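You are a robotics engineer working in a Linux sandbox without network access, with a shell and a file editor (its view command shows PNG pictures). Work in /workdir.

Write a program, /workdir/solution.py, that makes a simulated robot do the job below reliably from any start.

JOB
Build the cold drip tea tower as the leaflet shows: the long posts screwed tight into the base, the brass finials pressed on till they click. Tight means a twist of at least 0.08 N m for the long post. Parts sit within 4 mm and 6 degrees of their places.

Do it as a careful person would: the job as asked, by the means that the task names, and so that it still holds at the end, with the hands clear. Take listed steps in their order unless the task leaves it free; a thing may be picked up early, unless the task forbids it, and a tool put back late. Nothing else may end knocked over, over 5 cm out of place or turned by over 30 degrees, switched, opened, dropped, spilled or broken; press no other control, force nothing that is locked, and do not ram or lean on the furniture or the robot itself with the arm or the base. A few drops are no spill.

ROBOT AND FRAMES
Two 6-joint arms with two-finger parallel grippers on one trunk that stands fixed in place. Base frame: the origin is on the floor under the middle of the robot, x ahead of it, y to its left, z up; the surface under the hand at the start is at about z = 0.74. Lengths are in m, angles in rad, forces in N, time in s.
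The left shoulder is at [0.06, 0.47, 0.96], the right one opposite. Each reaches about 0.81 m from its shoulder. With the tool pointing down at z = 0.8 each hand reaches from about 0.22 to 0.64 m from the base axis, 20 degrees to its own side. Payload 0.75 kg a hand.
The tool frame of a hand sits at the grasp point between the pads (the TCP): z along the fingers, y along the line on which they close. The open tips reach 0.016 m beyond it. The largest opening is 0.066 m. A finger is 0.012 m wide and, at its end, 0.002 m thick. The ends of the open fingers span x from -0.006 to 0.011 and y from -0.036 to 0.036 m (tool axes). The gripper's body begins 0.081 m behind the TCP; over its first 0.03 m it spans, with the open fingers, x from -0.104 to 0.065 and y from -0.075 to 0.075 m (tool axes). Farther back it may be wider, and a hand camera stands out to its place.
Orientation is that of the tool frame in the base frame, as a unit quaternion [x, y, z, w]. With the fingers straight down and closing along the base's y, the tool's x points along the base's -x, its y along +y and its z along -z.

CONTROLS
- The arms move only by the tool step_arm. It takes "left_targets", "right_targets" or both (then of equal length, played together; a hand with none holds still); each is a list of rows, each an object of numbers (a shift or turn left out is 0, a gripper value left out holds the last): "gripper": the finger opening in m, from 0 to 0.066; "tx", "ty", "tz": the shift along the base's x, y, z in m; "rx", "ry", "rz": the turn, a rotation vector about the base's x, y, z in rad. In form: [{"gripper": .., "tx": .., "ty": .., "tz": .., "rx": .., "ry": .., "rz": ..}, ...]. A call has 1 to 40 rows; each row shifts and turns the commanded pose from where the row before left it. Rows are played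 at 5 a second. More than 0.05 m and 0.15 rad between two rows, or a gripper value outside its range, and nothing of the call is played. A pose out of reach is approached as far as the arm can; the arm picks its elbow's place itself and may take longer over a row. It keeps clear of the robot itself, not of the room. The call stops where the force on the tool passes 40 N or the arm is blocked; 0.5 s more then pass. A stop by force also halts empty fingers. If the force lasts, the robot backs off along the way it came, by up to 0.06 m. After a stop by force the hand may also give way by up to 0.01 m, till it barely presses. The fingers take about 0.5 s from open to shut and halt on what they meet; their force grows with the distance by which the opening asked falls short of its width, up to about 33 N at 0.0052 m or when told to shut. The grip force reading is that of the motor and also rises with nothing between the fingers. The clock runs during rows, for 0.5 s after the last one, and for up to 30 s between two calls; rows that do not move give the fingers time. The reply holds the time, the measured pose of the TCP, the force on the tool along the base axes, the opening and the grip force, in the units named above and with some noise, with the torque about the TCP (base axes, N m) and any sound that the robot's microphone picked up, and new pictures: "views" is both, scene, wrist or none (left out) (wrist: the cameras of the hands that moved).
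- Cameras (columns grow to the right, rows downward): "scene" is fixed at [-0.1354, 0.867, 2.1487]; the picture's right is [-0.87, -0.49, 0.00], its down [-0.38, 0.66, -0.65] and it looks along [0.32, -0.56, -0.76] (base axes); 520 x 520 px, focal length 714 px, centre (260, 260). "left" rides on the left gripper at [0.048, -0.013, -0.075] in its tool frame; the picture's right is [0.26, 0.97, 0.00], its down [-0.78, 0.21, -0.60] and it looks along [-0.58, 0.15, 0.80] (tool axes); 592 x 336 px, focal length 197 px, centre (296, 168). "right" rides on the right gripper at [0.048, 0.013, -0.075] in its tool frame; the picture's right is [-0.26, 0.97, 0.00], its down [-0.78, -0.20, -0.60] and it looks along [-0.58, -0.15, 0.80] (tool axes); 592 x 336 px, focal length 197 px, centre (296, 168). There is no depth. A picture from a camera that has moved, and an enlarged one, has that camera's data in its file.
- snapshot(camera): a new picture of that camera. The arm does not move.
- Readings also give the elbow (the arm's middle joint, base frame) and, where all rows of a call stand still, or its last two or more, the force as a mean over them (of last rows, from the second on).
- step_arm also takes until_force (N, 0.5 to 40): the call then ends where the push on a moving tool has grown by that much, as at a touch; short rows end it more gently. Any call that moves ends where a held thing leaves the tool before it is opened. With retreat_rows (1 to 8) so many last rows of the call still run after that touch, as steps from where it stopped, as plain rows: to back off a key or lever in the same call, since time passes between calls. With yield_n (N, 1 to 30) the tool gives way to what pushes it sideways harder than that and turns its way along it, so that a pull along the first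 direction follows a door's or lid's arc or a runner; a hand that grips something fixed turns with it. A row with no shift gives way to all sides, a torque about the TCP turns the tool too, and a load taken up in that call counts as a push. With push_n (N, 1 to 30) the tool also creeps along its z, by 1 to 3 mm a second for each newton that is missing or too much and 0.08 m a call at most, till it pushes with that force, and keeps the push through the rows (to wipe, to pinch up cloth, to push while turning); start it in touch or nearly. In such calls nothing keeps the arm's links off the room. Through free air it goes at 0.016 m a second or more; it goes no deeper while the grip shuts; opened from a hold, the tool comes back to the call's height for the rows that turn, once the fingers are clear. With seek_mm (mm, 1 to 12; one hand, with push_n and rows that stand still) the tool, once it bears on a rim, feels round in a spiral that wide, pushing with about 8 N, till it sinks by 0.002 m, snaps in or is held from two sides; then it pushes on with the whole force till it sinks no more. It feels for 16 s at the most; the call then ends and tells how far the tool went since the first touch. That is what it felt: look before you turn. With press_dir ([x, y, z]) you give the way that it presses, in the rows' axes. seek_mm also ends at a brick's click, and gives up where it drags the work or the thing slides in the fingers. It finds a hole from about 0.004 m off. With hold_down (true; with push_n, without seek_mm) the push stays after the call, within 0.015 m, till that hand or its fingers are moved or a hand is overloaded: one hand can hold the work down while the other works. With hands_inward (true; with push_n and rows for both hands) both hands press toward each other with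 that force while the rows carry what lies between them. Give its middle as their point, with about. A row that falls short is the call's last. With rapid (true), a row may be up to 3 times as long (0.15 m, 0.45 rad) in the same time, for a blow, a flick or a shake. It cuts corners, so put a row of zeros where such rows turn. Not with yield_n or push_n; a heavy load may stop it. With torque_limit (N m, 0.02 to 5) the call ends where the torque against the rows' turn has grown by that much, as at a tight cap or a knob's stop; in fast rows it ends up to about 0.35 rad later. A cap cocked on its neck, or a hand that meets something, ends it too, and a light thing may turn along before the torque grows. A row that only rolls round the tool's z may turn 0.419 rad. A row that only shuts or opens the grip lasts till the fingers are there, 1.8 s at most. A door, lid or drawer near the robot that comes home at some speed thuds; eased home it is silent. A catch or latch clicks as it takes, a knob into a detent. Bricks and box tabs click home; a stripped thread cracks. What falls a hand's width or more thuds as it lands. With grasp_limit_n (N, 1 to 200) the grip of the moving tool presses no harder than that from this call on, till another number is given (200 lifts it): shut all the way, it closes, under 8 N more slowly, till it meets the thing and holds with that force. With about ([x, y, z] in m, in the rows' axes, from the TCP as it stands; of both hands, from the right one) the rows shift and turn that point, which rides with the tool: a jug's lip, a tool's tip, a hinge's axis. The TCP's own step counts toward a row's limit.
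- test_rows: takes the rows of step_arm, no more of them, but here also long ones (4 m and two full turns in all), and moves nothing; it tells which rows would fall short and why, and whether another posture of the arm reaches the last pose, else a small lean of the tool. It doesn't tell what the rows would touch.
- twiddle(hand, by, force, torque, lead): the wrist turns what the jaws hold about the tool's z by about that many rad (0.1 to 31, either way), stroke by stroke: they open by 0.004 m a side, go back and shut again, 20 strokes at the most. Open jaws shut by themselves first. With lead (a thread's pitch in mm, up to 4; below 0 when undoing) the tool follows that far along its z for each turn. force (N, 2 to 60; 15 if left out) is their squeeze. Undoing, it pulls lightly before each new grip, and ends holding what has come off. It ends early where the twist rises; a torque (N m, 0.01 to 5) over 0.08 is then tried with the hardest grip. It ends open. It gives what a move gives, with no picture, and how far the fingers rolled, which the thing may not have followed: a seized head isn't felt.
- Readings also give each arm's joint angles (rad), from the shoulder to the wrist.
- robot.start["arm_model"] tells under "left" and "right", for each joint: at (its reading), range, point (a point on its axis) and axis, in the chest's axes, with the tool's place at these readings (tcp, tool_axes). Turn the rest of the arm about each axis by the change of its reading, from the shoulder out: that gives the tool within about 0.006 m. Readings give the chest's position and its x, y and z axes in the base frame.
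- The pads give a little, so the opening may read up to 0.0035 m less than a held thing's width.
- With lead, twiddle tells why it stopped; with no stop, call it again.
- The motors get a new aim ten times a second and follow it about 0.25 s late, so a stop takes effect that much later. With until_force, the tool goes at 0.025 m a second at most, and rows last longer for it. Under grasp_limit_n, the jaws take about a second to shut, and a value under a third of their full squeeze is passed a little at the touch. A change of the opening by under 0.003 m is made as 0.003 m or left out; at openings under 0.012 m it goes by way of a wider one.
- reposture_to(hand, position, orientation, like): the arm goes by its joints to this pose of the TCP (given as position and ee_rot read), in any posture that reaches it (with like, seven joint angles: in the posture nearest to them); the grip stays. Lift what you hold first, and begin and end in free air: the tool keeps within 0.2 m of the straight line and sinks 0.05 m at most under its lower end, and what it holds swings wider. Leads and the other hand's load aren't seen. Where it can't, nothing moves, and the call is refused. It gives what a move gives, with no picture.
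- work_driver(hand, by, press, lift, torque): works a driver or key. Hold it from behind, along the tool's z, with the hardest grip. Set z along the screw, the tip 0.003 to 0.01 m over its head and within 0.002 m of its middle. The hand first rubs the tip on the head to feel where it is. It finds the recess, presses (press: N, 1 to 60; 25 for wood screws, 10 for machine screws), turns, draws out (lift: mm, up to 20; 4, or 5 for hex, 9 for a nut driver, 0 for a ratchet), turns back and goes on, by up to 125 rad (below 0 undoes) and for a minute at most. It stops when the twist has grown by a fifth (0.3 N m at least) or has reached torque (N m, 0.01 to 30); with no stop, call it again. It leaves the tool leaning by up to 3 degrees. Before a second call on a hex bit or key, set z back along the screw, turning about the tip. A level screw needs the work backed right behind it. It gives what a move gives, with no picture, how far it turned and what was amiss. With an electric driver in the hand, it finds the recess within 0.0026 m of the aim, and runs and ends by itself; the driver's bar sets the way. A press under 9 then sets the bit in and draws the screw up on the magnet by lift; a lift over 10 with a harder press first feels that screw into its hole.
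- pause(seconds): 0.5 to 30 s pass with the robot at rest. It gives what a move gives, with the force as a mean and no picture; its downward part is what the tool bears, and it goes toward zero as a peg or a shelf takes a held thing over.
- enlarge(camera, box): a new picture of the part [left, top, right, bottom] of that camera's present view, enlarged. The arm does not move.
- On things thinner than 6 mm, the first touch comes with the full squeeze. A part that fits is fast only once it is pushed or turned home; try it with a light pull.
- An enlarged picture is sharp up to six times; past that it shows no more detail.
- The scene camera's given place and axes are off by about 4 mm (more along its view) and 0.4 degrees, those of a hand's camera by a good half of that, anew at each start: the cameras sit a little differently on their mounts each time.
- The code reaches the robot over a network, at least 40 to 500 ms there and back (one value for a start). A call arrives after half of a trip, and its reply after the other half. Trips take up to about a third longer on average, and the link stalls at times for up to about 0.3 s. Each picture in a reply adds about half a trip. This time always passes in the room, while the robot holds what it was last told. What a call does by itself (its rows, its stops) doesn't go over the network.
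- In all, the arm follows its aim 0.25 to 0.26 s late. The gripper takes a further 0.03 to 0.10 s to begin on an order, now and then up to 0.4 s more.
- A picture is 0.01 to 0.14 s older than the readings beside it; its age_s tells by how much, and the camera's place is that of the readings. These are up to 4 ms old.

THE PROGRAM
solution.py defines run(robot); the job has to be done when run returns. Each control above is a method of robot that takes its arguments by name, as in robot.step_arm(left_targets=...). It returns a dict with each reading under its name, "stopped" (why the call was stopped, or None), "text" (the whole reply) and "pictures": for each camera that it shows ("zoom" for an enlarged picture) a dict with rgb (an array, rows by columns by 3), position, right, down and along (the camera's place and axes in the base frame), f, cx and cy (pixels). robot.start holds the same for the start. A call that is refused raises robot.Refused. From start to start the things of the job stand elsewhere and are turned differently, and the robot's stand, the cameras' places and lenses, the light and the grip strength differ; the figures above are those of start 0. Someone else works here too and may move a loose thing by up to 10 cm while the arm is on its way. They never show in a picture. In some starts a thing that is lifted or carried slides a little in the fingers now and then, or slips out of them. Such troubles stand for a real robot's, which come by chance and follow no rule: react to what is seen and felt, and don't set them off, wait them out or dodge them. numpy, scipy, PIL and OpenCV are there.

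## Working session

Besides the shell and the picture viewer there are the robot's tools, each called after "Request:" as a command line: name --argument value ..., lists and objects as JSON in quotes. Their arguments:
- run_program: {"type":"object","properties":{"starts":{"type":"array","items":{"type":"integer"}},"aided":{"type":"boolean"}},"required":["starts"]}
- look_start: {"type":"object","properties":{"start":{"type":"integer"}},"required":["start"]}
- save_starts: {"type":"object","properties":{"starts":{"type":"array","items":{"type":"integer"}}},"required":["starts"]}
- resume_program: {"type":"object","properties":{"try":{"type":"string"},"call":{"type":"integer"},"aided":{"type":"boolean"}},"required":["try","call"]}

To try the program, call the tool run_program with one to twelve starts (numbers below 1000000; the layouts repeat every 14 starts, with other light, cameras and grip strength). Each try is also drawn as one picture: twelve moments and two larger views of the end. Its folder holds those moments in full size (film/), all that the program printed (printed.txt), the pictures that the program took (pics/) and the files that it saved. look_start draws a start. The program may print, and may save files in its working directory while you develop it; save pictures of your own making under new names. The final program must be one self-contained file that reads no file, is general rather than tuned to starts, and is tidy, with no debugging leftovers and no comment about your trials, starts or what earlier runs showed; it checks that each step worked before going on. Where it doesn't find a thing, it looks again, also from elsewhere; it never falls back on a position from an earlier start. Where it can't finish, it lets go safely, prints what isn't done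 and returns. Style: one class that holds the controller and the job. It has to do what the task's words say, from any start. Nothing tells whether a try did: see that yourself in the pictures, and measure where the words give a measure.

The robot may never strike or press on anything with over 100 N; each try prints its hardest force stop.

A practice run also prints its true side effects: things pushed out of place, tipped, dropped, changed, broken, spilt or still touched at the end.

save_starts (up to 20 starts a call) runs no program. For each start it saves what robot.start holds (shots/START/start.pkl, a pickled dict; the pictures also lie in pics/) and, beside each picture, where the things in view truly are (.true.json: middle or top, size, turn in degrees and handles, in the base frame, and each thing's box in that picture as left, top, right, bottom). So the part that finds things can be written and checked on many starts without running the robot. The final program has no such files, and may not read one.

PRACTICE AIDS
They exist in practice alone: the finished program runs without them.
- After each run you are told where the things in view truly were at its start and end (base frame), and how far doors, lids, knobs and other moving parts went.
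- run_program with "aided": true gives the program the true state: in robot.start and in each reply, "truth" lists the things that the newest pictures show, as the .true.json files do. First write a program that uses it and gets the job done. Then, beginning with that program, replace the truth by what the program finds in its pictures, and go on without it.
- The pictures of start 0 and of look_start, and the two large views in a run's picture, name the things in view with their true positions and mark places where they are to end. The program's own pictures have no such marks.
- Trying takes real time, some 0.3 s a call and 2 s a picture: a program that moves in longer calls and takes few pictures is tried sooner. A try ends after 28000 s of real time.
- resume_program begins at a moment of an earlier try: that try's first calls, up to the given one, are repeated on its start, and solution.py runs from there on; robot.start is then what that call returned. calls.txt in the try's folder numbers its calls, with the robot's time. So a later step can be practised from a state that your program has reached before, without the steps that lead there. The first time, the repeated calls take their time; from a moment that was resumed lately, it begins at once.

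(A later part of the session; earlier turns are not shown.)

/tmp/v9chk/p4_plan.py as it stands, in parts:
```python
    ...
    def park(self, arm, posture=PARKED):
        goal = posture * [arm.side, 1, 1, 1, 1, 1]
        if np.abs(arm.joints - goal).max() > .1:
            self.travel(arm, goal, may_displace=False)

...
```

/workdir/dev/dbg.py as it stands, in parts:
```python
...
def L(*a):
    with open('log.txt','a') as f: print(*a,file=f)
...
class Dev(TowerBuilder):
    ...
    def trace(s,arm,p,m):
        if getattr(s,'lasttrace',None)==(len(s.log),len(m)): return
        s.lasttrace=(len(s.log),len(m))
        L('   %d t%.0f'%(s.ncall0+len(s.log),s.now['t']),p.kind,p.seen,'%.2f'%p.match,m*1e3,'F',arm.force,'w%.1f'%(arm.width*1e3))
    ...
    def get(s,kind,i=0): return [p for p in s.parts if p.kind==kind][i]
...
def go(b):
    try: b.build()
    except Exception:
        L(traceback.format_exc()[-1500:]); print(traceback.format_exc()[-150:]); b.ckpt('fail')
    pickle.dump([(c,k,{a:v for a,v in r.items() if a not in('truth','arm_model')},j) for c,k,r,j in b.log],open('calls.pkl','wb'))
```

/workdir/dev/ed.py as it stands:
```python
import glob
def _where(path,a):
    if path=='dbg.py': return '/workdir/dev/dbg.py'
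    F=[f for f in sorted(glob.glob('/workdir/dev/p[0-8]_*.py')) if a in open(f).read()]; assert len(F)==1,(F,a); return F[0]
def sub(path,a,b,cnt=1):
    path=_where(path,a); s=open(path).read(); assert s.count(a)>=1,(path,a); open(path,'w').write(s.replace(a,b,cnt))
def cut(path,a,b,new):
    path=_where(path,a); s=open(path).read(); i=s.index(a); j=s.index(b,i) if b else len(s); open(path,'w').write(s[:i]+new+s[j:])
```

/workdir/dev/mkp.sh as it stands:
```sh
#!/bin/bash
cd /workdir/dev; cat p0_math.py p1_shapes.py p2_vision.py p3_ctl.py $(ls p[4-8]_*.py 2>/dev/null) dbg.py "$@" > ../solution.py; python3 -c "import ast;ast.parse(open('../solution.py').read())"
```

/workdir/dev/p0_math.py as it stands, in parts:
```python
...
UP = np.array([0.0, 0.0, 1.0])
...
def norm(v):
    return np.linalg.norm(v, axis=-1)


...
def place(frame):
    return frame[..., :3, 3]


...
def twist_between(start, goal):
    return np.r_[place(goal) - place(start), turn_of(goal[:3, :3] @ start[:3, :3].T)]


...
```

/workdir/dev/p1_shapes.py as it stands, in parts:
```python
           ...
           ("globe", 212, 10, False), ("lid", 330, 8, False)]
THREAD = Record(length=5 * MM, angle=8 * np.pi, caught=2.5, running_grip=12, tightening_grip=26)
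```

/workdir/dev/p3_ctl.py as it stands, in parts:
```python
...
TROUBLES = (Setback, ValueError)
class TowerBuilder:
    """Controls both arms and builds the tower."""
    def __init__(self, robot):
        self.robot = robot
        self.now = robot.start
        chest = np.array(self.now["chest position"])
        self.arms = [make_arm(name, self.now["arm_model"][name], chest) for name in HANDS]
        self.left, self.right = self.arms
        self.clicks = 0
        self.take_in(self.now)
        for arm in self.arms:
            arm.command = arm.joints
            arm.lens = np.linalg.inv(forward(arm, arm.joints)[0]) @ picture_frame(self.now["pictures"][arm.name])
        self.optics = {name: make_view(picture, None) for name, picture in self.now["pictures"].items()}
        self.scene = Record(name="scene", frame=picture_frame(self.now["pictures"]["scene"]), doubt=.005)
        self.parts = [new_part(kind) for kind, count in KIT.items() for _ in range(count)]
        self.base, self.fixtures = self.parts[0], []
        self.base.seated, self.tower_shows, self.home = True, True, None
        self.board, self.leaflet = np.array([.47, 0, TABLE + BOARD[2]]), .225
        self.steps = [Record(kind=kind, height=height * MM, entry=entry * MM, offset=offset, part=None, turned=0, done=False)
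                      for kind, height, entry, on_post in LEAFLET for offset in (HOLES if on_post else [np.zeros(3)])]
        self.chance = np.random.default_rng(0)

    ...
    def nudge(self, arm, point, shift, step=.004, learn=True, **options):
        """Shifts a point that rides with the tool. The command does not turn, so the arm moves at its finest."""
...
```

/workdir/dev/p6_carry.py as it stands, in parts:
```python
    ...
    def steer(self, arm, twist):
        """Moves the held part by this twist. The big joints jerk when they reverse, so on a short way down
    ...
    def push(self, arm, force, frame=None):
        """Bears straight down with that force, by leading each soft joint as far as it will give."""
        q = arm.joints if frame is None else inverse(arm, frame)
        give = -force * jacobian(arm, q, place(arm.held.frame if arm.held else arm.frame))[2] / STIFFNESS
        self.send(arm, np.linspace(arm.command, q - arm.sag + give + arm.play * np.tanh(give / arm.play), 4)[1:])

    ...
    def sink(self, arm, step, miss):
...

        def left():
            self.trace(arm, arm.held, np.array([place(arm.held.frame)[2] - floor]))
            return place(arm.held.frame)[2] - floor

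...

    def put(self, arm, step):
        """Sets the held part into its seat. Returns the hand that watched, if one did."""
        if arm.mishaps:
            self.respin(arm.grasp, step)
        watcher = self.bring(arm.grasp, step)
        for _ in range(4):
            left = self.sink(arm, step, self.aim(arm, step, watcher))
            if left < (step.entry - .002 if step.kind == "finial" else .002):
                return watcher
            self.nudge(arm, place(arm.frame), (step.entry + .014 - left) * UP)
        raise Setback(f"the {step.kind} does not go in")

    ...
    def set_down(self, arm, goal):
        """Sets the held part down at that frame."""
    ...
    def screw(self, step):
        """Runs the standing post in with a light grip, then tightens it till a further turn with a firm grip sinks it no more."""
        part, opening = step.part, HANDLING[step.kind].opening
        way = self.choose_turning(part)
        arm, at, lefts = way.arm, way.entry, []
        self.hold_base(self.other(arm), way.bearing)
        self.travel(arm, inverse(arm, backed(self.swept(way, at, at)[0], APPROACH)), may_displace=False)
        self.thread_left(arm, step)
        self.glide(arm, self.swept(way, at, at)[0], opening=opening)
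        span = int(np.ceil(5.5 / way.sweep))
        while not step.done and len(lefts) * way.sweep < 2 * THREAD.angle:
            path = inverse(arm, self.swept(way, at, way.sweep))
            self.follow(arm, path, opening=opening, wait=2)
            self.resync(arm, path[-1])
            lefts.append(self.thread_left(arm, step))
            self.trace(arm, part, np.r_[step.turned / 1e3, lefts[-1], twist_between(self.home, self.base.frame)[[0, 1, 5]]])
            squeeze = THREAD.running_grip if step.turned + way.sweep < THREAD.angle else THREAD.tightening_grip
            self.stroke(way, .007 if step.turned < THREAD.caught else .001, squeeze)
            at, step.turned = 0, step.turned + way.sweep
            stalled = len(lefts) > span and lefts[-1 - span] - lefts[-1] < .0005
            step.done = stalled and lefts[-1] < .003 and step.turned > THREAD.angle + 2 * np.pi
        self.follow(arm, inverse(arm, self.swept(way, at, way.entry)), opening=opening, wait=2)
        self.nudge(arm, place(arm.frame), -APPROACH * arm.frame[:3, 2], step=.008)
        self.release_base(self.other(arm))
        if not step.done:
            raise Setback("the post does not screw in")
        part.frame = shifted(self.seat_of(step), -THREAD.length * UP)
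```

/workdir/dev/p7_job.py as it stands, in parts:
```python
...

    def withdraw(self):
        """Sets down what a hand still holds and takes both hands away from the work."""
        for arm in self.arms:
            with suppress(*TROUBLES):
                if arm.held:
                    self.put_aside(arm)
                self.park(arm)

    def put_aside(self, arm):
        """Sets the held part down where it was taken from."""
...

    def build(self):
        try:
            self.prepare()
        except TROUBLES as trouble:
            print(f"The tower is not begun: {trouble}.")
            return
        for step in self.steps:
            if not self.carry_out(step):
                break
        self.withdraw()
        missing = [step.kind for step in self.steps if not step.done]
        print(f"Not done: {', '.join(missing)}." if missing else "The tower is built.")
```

```bash
cd /workdir/dev; cat p5_grasp.py; cat p8_survey.py
```

```text
    # ------------------------------------------------------------ choosing a grasp

    def site_costs(self, arm, part, frame, rise, back=APPROACH, beside=None):
        """How awkward it is to hold the part at that frame in each way, to come and go, and to raise it.

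        beside gives the joints of the other arm, if that has to stay near.
        """
        how, stand_in = HANDLING[part.kind], Record(drawing=part.drawing, frame=frame)
        tools = frame @ how.tools.reshape(-1, 4, 4)
        stations = [(backed(tools, k * back), how.opening) for k in ((0, .4, 1) if back else (0,))]
        stations += [(shifted(tools, up * UP), how.width) for up in np.arange(rise, 0, -.045)]
        q = inverse(arm, np.array([frames for frames, _ in stations]))
        room = margin(arm, q).min(0)
        costs = np.where(room > 0, .08 / (np.maximum(room, 0) + .04), np.inf)
        costs += dread(arm, q[0])

        def gaps_at(joints, opening):
            centres, radii = arm_balls(arm, joints, opening)
            gaps = self.room_gaps(centres, radii, [part])
            if opening == how.opening:
                gaps = np.minimum(gaps, gap_to(stand_in, centres, radii))
            gap = np.minimum(2 * gaps[:, :FINGER_BALLS].min(1), gaps[:, FINGER_BALLS:].min(1))
            return gap if beside is None else np.minimum(gap, self.arm_gaps(arm, centres, radii, beside) - .005)

        for k, (_, opening) in enumerate(stations):
            alive = np.isfinite(costs)
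            gap = in_batches(lambda some: gaps_at(some, opening), q[k, alive])
            costs[alive] += np.where(gap > .003, np.maximum(.015 / np.maximum(gap, .003) - 1, 0) / (1 + k), np.inf)
        return costs.reshape(how.tools.shape[:2])

    def site(self, part, frame, rise):
        """Costs and wrist angles by arm, way, turn of the part that makes no difference to it, and remaining azimuth."""
        how, period = HANDLING[part.kind], len(AZIMUTHS) // 3 if part.kind == "shelf" else 1
        costs = np.array([self.site_costs(arm, part, frame, rise) + how.dislike / 2 for arm in self.arms])
        costs = costs.reshape(2, -1, len(AZIMUTHS) // period, period)
        wrists = np.array([inverse(arm, frame @ how.tools)[..., [3, 5]] for arm in self.arms], np.float32)
        return Record(frame=frame, costs=costs, wrists=wrists.reshape(*costs.shape, 2), period=period)

    def leg(self, part, start, end):
        """The easiest grasp that takes the part from one site to another without wringing the wrist."""
        rough = start.costs.min(2) + end.costs.min(2)
        hand, way, phase = np.unravel_index(np.argsort(rough, None)[:20], rough.shape)
        wring = np.abs(start.wrists[hand, way, :, phase][:, :, None] - end.wrists[hand, way, :, phase][:, None]).max(-1)
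        costs = start.costs[hand, way, :, phase][:, :, None] + end.costs[hand, way, :, phase][:, None]
        costs += .05 * wring + (2 if part.kind in GLASSWARE else .3) * np.maximum(wring - 1.6, 0)
        best, first, last = np.unravel_index(costs.argmin(), costs.shape)
        return Record(arm=self.arms[hand[best]], part=part, cost=costs.min(), origin=start.frame, goal=end.frame, final=True,
                      tool=HANDLING[part.kind].tools[way[best], first * start.period + phase[best]],
                      choice=(hand[best], way[best], first, phase[best]),
                      spin=pose(np.zeros(3), about(2, AZIMUTHS[(last - first) * start.period])))

    def respin(self, grasp, step):
        """Chooses anew how the held part is to be turned in its seat."""
        site, (hand, way, first, phase) = self.site(grasp.part, self.seat_of(step), HANDLING[step.kind].rise), grasp.choice
        costs = site.costs[hand, way, :, phase] + .5 * np.abs(site.wrists[hand, way, :, phase] - grasp.arm.joints[[3, 5]]).max(-1)
        if np.isfinite(costs.min()):
            grasp.spin = pose(np.zeros(3), about(2, AZIMUTHS[(costs.argmin() - first) * site.period]))

    def free_spots(self, part, count):
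        """Places on the board with room round them, within easy reach of the arms."""
        spots = self.board + lattice(.02, BOARD[0] - .045, BOARD[1] - .045, 0)
        room = np.min([norm((spots - middle(other))[:, :2]) - footprint(other) - .03 * other.seated
                       for other in self.around(part)], 0) - part.drawing.radius
        reaches = np.array([norm((spots - arm.shoulder)[:, :2]) for arm in self.arms])
        merit = np.minimum(room, .06) - .3 * np.maximum(reaches.min(0) - .5, 0) - .3 * np.maximum(reaches.max(0) - .62, 0)
        chosen = []
        for k in np.argsort(-merit):
            if room[k] > .02 and len(chosen) < count and all(norm(spots[k] - spot) > .05 for spot in chosen):
                chosen.append(spots[k])
        return chosen

    def stopovers(self, part):
        """Sites where the part can be set down to be gripped anew."""
        spots = self.free_spots(part, 10)
        frames = [pose(spot) for spot in spots if part.kind not in ("long post", "shelf", "globe")]
        if part.kind == "globe":
            frames = [shifted(cup.frame, .001 * UP) for cup in self.fixtures if cup.kind == "cup"]
        elif lean(part.frame) > 1:
            frames += [frame for spot in spots[:3] for frame in resting(part.drawing, spot, np.pi / 2, AZIMUTHS[::3])]
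        return [self.site(part, frame, LIFT) for frame in frames]

    def relays(self, part, start, end, stops):
        """The first legs of ways that lead over one or two of the stops; each costs as much as its whole way."""
        onward = np.array([self.leg(part, stop, end).cost for stop in stops])
        grasps = [self.leg(part, start, stop) for stop in stops]
        for grasp, stop, direct in zip(grasps, stops, onward):
            further = min(self.leg(part, stop, other).cost + rest for other, rest in zip(stops, onward))
            grasp.cost, grasp.final = grasp.cost + STOPOVER + min(direct, STOPOVER + further), False
        return grasps

    def choose_grasp(self, part, step):
        """The first leg of the easiest way of the part to the step's seat."""
        start, end = self.site(part, part.frame, LIFT), self.site(part, self.seat_of(step), HANDLING[part.kind].rise)
        grasps = [self.leg(part, start, end)]
        if grasps[0].cost > 2 * STOPOVER and np.isfinite(start.costs).any():
            grasps += self.relays(part, start, end, self.stopovers(part))
        return min(grasps, key=lambda grasp: grasp.cost)

    def choose_rescue(self, part):
        """The grasp that moves the part away if the growing tower would shut it in, or None."""
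        step = [step for step in self.steps if step.kind == part.kind][-1]
        start, fixtures = self.site(part, part.frame, LIFT), self.fixtures
        ghost = Record(**{**vars(self.base), "drawing": drawing([], [], [(82, 0, step.height / MM)])})
        self.fixtures = fixtures + [ghost]
        shut_in = self.site(part, part.frame, LIFT).costs.min() > start.costs.min() + STOPOVER
        stops = self.stopovers(part) if shut_in else []
        self.fixtures = fixtures
        if stops:
            end = self.site(part, self.seat_of(step), HANDLING[part.kind].rise)
            grasp = min(self.relays(part, start, end, stops), key=lambda grasp: grasp.cost)
            return grasp if np.isfinite(grasp.cost) else None
        return None

    def choose_bearing(self, arm, post):
        """The tool frame in which the shut fingers best bear on the base, well away from the post, and its cost."""
        spots = apply(self.base.frame, np.vstack([r * heading(AZIMUTHS[::2]) + .018 * UP for r in (.012, .028, .06, .072)]))
        axes = tool_axes(AZIMUTHS[:, None], TILTS[TILTS < 1][::2]).reshape(-1, 3, 3)
        tools = pose(spots[:, None] - axes @ FINGERTIP, axes).reshape(-1, 4, 4)
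        busy = place(post.frame) + .05 * unit(self.other(arm).shoulder - place(post.frame))

        def joints(some):
            return inverse(arm, np.array([some, backed(some, APPROACH)]))

        def costs_of(some):
            centres, radii = arm_balls(arm, joints(some), 0)
            gaps = self.room_gaps(centres, radii, [self.base])
            gaps[..., FINGER_BALLS:] = np.minimum(gaps, gap_to(self.base, centres, radii))[..., FINGER_BALLS:]
            apart = (norm((centres[0] - busy)[..., :2]) - radii).min(-1)
            return .02 / np.clip(gaps.min((0, 2)), .001, .02) + .2 / np.maximum(apart, .01)

        room = margin(arm, joints(tools)).min(0)
        tools, room = tools[room > 0], room[room > 0]
        costs = .04 / (room + .04) + in_batches(costs_of, tools) + tools[:, 2, 2]
        costs += 20 * norm((apply(tools, FINGERTIP[None])[:, 0] - place(self.base.frame))[:, :2])
        return tools[costs.argmin()], costs.min()

    def choose_turning(self, part):
        """The hand and the way to hold the standing post that make for long, easy strokes, while the other holds the base."""
        how, frame, choices = HANDLING[part.kind], pose(place(part.frame)), []
        for arm in self.arms:
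            bearing, effort = self.choose_bearing(self.other(arm), part)
            beside = inverse(self.other(arm), bearing)
            costs = worst = self.site_costs(arm, part, frame, 0, 0, beside) + how.dislike
            entries = self.site_costs(arm, part, frame, 0, APPROACH, beside)
            for steps in range(1, 19):
                worst = np.maximum(worst, np.roll(costs, -steps, 1))
                easiest = np.min([np.roll(entries, -k, 1) for k in range(steps + 1)], 0)
                total = worst + .3 * easiest + 40 / steps + .5 * effort
                way, low = np.unravel_index(total.argmin(), total.shape)
                entry = np.roll(entries[way], -low)[:steps + 1].argmin()
                choices.append(Record(cost=total.min(), arm=arm, part=part, tool=how.tools[way, low], bearing=bearing,
                                      entry=AZIMUTHS[entry], sweep=AZIMUTHS[steps]))
        return min(choices, key=lambda choice: choice.cost)

    # ------------------------------------------------------------ finding things

    def overview(self):
        """The scene camera's picture at twice its size."""
        width, height = self.optics["scene"].size // 2
        tiles = [[self.call("enlarge", camera="scene", box=[int(x), int(y), int(x + width), int(y + height)])["pictures"]["zoom"]
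                  for x in (0, width)] for y in (0, height)]
        view = make_view({**tiles[0][0], "rgb": np.vstack([np.hstack([tile["rgb"] for tile in row]) for row in tiles])}, self.scene)
        self.mask_robot(view)
        return view

    def around(self, part):
        return [other for other in self.parts + self.fixtures if other is not part and not other.lost]

    def surface(self, points):
        """The points brought down onto the board or, beside it, onto the table."""
        beside = (np.abs(points - self.board)[..., :2] > BOARD[:2]).any(-1)
        return points * [1, 1, 0] + (self.board[2] - BOARD[2] * beside)[..., None] * UP

    def refine(self, views, part, tilt):
        """Fits a roughly placed part, which may tilt that far, to the views. Tells how well they bear it out."""
        views, others = best_views(views, part, 5), self.around(part)
        cameras = [view.camera for view in views]
        pivot, rise = pose(landmark(part)), .0001 if len(views) == 1 else .001
        memory, play = remember(cameras), [wobble(camera, camera.doubt, 2 * camera.doubt) for camera in cameras]
        if part.kind in ("base", "shelf"):
            fit(views, [part], [slide([part], pivot, .003, 0, rise)], others, slack=.004)
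            self.find_holes(views, part, 1.05)
        for slack, rise in ((.006, .006), (.006, .0007), (.003, .0007)) if tilt else ((.004, rise),):
            fit(views, [part], [slide([part], pivot, .005, .03 + tilt, rise, tilt)] + play, others, slack)
            if tilt:
                points = undersides(part)
                part.frame = shifted(part.frame, max((self.surface(points) - points)[:, 2].max(), 0) * UP)
        recall(memory)
        return trust(part)

    def clashes(self, part):
        return any(overlap(part, other) for other in self.parts if not other.lost and other is not part)

    def settle_on(self, views, part, frames):
        """Refines the part from each of these frames and keeps the best, rather upright than tilted. Returns its merit."""
        trials = [(frame, 0) for frame in frames if not lean(frame)] + [(frame, .1) for frame in frames if len(views) > 1]

        def attempt(trial):
            part.frame, tilt = trial
            return self.refine(views, part, tilt) - .8 * tilt - self.clashes(part)

        return best_of([part], attempt, trials)

    def tumble(self, views, part):
        """The frames, of all directions near the part's place, that the views bear out best."""
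        views, others, size = best_views(views, part, 4), self.around(part), part.drawing
        centre, trials = landmark(part), []
        for tilt in np.linspace(0, np.pi, 11):
            for azimuth in np.linspace(0, 2 * np.pi, int(18 * np.sin(tilt)) + 1, endpoint=False):
                part.frame = resting(size, self.surface(centre), tilt, azimuth)
                part.frame = shifted(part.frame, (centre - landmark(part)) * [1, 1, 0])
                frames = shifted(part.frame, lattice(.003, .012, .012, .003))
                support = support_at(views, part, frames, .003, others)
                trials.append((support.max() + (not tilt), frames[support.argmax()]))
        return [frame for _, frame in sorted(trials, key=lambda trial: -trial[0])[:7]]

    def grid(self, half):
        return self.surface(self.board + lattice(GRID, *half, 0))

    def whereabouts(self, kind, widely=False):
        """The spots where lost parts of that kind are sought: round where they were last, or all over the board."""
        spots, last = self.grid(FIELD + .2), [middle(part) for part in self.lost(kind) if part.frame is not None]
        keep = (np.abs(spots - self.board)[:, :2] < FIELD).all(1) & (widely or len(last) < len(self.lost(kind)))
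        for spot in last:
            keep |= norm((spots - spot)[:, :2]) < .2
        return spots[keep & (spots[:, 0] < self.board[0] + FIELD[0])]

    def candidates(self, kind, views, spots, tilt, count):
        """The likeliest of these spots for such a part that rests with that tilt."""
        probe = new_part(kind)
        size, others = probe.drawing, self.around(probe)
        for other in self.parts:
            if not other.lost:
                spots = spots[gap_to(other, spots + size.radius * UP, .5 * min(size.radius, size.height)) > 0]
        trials = [resting(size, spots + (0 if tilt else RAISED.get(kind, 0)) * UP, tilt, azimuth)
                  for azimuth in (np.arange(0, 2 * np.pi, 4 * GRID / size.height) if tilt else [0])]
        support, found = np.array([scan(views, probe, frames, GRID, others) for frames in trials]), []
        for _ in range(3 * count):
            trial, spot = np.unravel_index(support.argmax(), support.shape)
            support[:, norm(spots - spots[spot]) < 1.5 * size.radius] = 0
            found.append(new_part(kind, trials[trial][spot]))
        return sorted(found, key=self.clashes)[:count]

    def lost(self, kind=None):
        return [part for part in self.parts if part.lost and kind in (None, part.kind)]

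    def accept(self, views, probe, frames, leniency=0.0):
        """Takes the probe's place for a lost part of its kind, if the views bear it out.

        Faint glassware will do only where it has not been seen yet or has been sought in vain.
        """
        if self.lost(probe.kind):
            merit = self.settle_on(views, probe, frames) + leniency
            part = min(self.lost(probe.kind), key=lambda part: 1 if part.frame is None else norm(middle(part) - middle(probe)))
            if merit > FOUND[part.kind in GLASSWARE and (part.frame is None or part.sought)]:
                part.frame, part.lost = probe.frame, False

    def find(self, kind, views, widely=False):
        """Searches the views for the lost parts of that kind, as they usually stand."""
        if self.lost(kind):
            probes = self.candidates(kind, views, self.whereabouts(kind, widely), 0, len(self.lost(kind)) + 3)
            for probe in sorted(probes, key=lambda probe: -self.settle_on(views, Record(**vars(probe)), [probe.frame])):
                self.accept(views, probe, [probe.frame])

    def find_fallen(self, kind, views, widely, tried):
        """Searches the views for lost parts that lie in any way, and takes a close look at what may be one."""
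        spots = self.whereabouts(kind, widely)
        probes = [probe for tilt in (0, FALLEN.get(kind, np.pi / 2)) for probe in self.candidates(kind, views, spots, tilt, 4)]
        merits = [self.settle_on(views, probe, [probe.frame] + self.tumble(views, probe)) for probe in probes]
        limit = len(tried) + 3
        for k in np.argsort(merits)[::-1]:
            probe = probes[k]
            if self.lost(kind) and merits[k] > .25 and len(tried) < limit and all(norm(middle(probe) - spot) > .02 for spot in tried):
                tried.append(middle(probe))
                close = self.inspect(probe)
                self.accept(close, probe, [probe.frame] + self.tumble(close, probe), leniency=.05)

    def inspect(self, part):
        """Close views of the part from several sides."""
        arm = min((arm for arm in self.arms if not arm.held), key=lambda arm: norm(arm.shoulder - middle(part)))
        views = [self.close_up(self.scene, part)]
        for elevation, azimuth in ((1.2, None), (.6, 0), (.6, np.pi / 2)):
            if self.look_from(arm, middle(part), .2, elevation, azimuth, [self.other(arm).joints], room=.04):
                views.append(self.close_up(self.camera_of(arm), part))
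        return views

    def examine(self, part):
        """Makes sure from close by which way up a small part is."""
        close, before = self.inspect(part), part.frame
        if self.settle_on(close, part, [before] + self.tumble(close, part)) < FOUND[0] - .1:
            part.frame = before

    def search(self, views, kinds):
        """Looks over the table from more and more places, till no part of these kinds is lost."""
        missed = [part for part in self.lost() if part.kind in kinds and part.frame is not None]
        spots = [self.surface(middle(part)) for part in missed]
        spots += [self.board + [x, y, 0] for x in (-.1, .12) for y in (-.38, -.19, 0, .19, .38)]
        tried = {kind: [] for kind in kinds}
        for looks in range(len(spots) + 1):
            for kind in kinds:
                if len(views) > 1:
                    self.find(kind, views, looks > 3)
                if self.lost(kind) and (looks in (2, 6) or not spots):
                    self.find_fallen(kind, views, looks > 3, tried[kind])
            if not spots or not any(map(self.lost, kinds)):
                break
            spot = spots.pop(int(np.argmin([self.promise(spot, views, missed) for spot in spots])))
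            for arm in sorted(self.arms, key=lambda arm: norm(arm.shoulder - spot))[:1 + (abs(spot[1]) < .2)]:
                if not arm.held and self.look_from(arm, spot, .28, 1.15, None, [self.other(arm).joints], room=.05):
                    views.append(self.shoot(self.camera_of(arm)))
        for part in missed:
            if part.kind in ("finial", "lid") and not part.lost and not tried[part.kind]:
                self.examine(part)
        for part in self.parts:
            part.sought = part.lost
            if not part.lost:
                self.leaflet = max(self.leaflet, middle(part)[0] + part.drawing.radius + .01 - self.board[0])

    def check_scene(self, wanted):
        """Looks whether the loose parts are still in their places. Searches for those newly lost or of the wanted kind."""
        view = self.shoot(self.scene, self.board, BOARD[1] + .03)
        for part in self.loose():
            if len(outline(view, part, hiders(view, part, self.around(part))).points) > 30:
                nearby = shifted(part.frame, lattice(.002, .002, .002, 0))
                part.lost = support_at([view], part, nearby, .002, self.around(part)).max() < .15
        lacking = not any(part.kind == wanted for part in self.loose())
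        kinds = [kind for kind in KIT if any(not part.sought or kind == wanted and lacking for part in self.lost(kind))]
        if kinds:
            self.clear_view()
            self.search([self.overview()], kinds)

    def find_tower(self):
        """Searches the scene camera's picture for the tower, which may have been moved far."""
        self.clear_view()
        self.retrace([self.overview()], self.tower(), .11)
        self.tower_shows = True

    def clear_view(self):
        for arm in self.arms:
            self.park(arm, ASIDE)
            if not arm.held:
                self.grip(arm, OPEN)

    def promise(self, spot, views, missed):
        """Low for a spot near where a missed part was last, or one that no view shows from near."""
        places = [middle(part) for part in missed if part.lost]
        if places:
            return norm(np.array(places) - spot).min()
        return sum(in_sight(view, spot) / norm(place(view.camera.frame) - spot) ** 2 for view in views)

    # ------------------------------------------------------------ calibrating

    def calibrate(self, views, parts, motions, slack, afresh=False):
        """Sharpens the arms' error models by fitting the parts' outlines to these views, or makes them afresh."""
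        cameras = [view.camera for view in views if view.camera is not self.scene]
        arms = [arm for arm in self.arms if any(camera.arm is arm for camera in cameras)]
        doubts = [ARM_DOUBT if afresh else arm.doubt for arm in arms]
        errors = [[(camera, camera_slopes(arm, camera.joints) @ doubt) for camera in cameras if camera.arm is arm]
                  for arm, doubt in zip(arms, doubts)]
        for camera in cameras:
            camera.frame, camera.doubt = camera_frame(camera.arm, camera.joints), .0003
        gone = np.ravel([afresh * arm.errors / np.diag(ARM_DOUBT) for arm in arms])
        motions = errors + motions + [wobble(camera, .0005, .0015) for camera in cameras]
        amounts, covariance = fit(views, parts, motions, self.parts, slack, gone)
        for k, (arm, doubt) in enumerate(zip(arms, doubts)):
            own = slice(k * len(ARM_DOUBT), (k + 1) * len(ARM_DOUBT))
            arm.errors, arm.doubt = arm.errors + doubt @ amounts[own], doubt @ np.linalg.cholesky(covariance[own, own])
        self.take_in(self.now)

    def adjust(self, views, slack):
        """Fits the arms, the scene camera and all found parts to each other."""
        parts = [part for part in self.parts if not part.lost]
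        motions = [wobble(self.scene, .006, .008), slide(parts, self.base.frame, .01, .01, 0, 0)]
        motions += [slide([part], part.frame, .005, .03, .0002 if part is self.base else .002) for part in parts]
        self.calibrate(views, parts, motions, slack, afresh=True)
        self.board, self.scene.doubt = place(self.base.frame) * [1, 1, 0] + self.board * UP, 0

    def sight(self, view):
        """Takes one picture of a hand's camera into its arm's error model, if it shows the found parts."""
        camera, arm, parts = view.camera, view.camera.arm, [part for part in self.parts if not part.lost]
        before = arm.errors, arm.doubt
        guess = camera.frame = camera_frame(arm, camera.joints)
        slopes = camera_slopes(arm, camera.joints) @ arm.doubt
        half = np.clip(2.5 * norm(slopes[3:]).max(), .03, .14)
        swivel([view], parts, half, half / 7)
        spread = slopes @ slopes.T + np.diag(np.repeat([.004, .01], 3)) ** 2
        arm.errors = arm.errors + arm.doubt @ slopes.T @ np.linalg.solve(spread, twist_between(guess, camera.frame))
        self.calibrate([view], parts, [wobble(camera, .001, .003)], .012)
        seen = sum(part.seen for part in parts)
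        if seen > 60 and sum(part.seen * part.match for part in parts) > .5 * seen:
            return True
        arm.errors, arm.doubt = before
        return False

    def tour(self, arm):
        """Takes pictures of the board from high postures that bring out the arm's errors."""
        toward, views = np.arctan2(*(self.board - arm.shoulder)[1::-1]), []
        for reach, height, off, tilt, swing, roll in TOUR:
            azimuth = toward + arm.side * off
            spot = arm.shoulder * [1, 1, 0] + reach * heading(azimuth) + height * UP
            self.move(arm, [inverse(arm, pose(spot, tool_axes(azimuth + swing, tilt, roll)))])
            views.append(self.shoot(self.camera_of(arm)))
        self.move(arm, [PARKED * [arm.side, 1, 1, 1, 1, 1]])
        return views

    def prepare(self):
        """Finds the base, calibrates the arms and the cameras, and finds all parts."""
        for arm in self.arms:
            self.resync(arm, arm.joints)
        for posture in (ASIDE, PARKED, ASIDE):
            for arm in self.arms:
                self.move(arm, np.array([PARKED, posture]) * [arm.side, 1, 1, 1, 1, 1])
            overview = self.overview()
            self.find("base", [overview])
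            if not self.base.lost:
                break
        else:
            raise Setback("the base is not to be seen")
        self.board = place(self.base.frame) * [1, 1, 0] + self.board * UP
        self.find("shelf", [overview])
        self.register([overview] + [view for arm in self.arms for view in self.tour(arm)])

    def register(self, pictures):
        views = pictures[:1]
        for _ in range(2):
            views += [view for view in pictures if not any(view is known for known in views) and self.sight(view)]
            self.adjust(views, .008)
        if min(sum(view.camera.name == name for view in views) for name in HANDS) < 4:
            raise Setback("the hands' cameras do not make out the base")
        for part in self.parts[:3]:
            if not part.lost:
                self.refine(views, part, 0)
        for kind in ("shelf", "short post", "long post"):
            self.find(kind, views)
        self.adjust(views, .004)
        for view in pictures[1:]:
            if not any(view is known for known in views):
                view.camera.frame = camera_frame(view.camera.arm, view.camera.joints)
        self.home = self.base.frame
        posts = [place(part.frame) for part in self.parts if part.kind == "long post" and not part.lost]
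        self.fixtures = [new_part("rack", pose(self.surface(a + t * (b - a))))
                         for a in posts for b in posts if norm(a - b) < .08 for t in (-.25, .25)]
        self.search(pictures, KIT)
        cups = [cup for cup in self.candidates("cup", pictures, self.grid(BOARD[:2]), 0, 3) if self.refine(pictures, cup, 0) > .45]
        self.fixtures += cups or [new_part("cup", pose(self.surface(place(part.frame))))
                                  for part in self.parts if part.kind == "globe" and not part.lost]
```

```bash
cd /workdir/dev; python3 - <<'E'
from ed import *
sub('','self.base.seated, self.tower_shows, self.home = True, True, None','self.base.seated = self.tower_shows = True')
sub('','        self.home = self.base.frame\n','')
sub('','np.r_[step.turned / 1e3, lefts[-1], twist_between(self.home, self.base.frame)[[0, 1, 5]]]','np.r_[step.turned / 1e3, lefts[-1]]')
cut('','    def withdraw(self):','    def build(self):','''    def withdraw(self):
        """Sets down what a hand still holds, where it was taken from, and takes both hands away from the work."""
        for arm in 2 * self.arms:
            with suppress(*TROUBLES):
                if arm.held:
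                    self.set_down(arm, arm.grasp.origin)
                self.park(arm)

''')
sub('','''    def build(self):
        try:''','''    def build(self):
        """Goes through the leaflet's steps in their order and says how far it got."""
        try:''')
cut('','        def left():','    def put(self','''        def above():
            self.trace(arm, arm.held, np.array([place(arm.held.frame)[2] - floor]))
            return place(arm.held.frame)[2] - floor

        self.steer(arm, miss - min(step.entry + .002, .006) * np.eye(6)[2])
        if above() > step.entry - .0025:
            self.push(arm, 3)
        if above() < step.entry - .002:
            if above() > .001:
                self.nudge(arm, place(arm.held.frame), -(above() + .002) * UP, step=.003, learn=False)
            for force in (3, 7):
                if above() > .0015 and step.kind != "finial":
                    self.push(arm, force)
        return above()

''')
sub('','''THREAD = Record(''','''# A long post's thread. The running grip slips as the post comes down; the tightening grip passes well over 0.08 N m.
THREAD = Record(''')
E
cat > e20.py <<'E'
class X(Dev):
    def thread_left(s,arm,step):
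        r=super().thread_left(arm,step)
        if step.turned>20:
            T=[t for e in s.log[-2:] for t in e[2].get('truth',[])]
            p=[t for t in T if t['name']=='long post' and norm(np.array(t['centre'])[:2]-place(step.part.frame)[:2])<.02]; b=[t for t in T if t['name']=='tower base']
            L('Y %.1f'%step.turned,p[0]['yaw'] if p else None,b[0]['yaw'] if b else None)
        return r
def run(robot): go(X(robot))
E
cat > mkfinal.py <<'E'
import glob,re,ast
text=''
for f in sorted(glob.glob('/workdir/dev/p[0-8]_*.py')):
    t=open(f).read().strip('\n')
    text+=('' if not text else '\n\n' if t.startswith(' ') else '\n\n\n')+t
text='\n'.join(l for l in text.split('\n') if 'self.trace(' not in l)
text+='\n\n\ndef run(robot):\n    TowerBuilder(robot).build()\n'
ast.parse(text); open('/workdir/dev/final.py','w').write(text); print(len(text.split('\n')),'lines; longest',max(map(len,text.split('\n'))))
E
python3 mkfinal.py; python3 -m pyflakes final.py 2>&1 | head; grep -n "trace\|home" final.py; bash mkp.sh e20.py; grep -n "home" dbg.py; free -g; nproc
```

```text
2089 lines; longest 142
python3.13: No module named pyflakes
1091:        home = np.arctan2(*(arm.shoulder - target)[1::-1])
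1092:        turned, raised = home + self.chance.uniform(-1.7, 1.7, count), self.chance.uniform(.05, 1.55, count)
1398:            self.retrace(views, near, .024)
1416:    def retrace(self, views, parts, reach):
1974:        self.retrace([self.overview()], self.tower(), .11)
85:        s.base=s.parts[0]; s.home=pose([*B,.75]); s.B=np.array([*B,.768]); s.board=np.array([*B,.75]); s.leaflet=.225; s.chance=np.random.default_rng(0)
               total        used        free      shared  buff/cache   available
Mem:               3           0           3           0           0           3
Swap:              0           0           0
2
```

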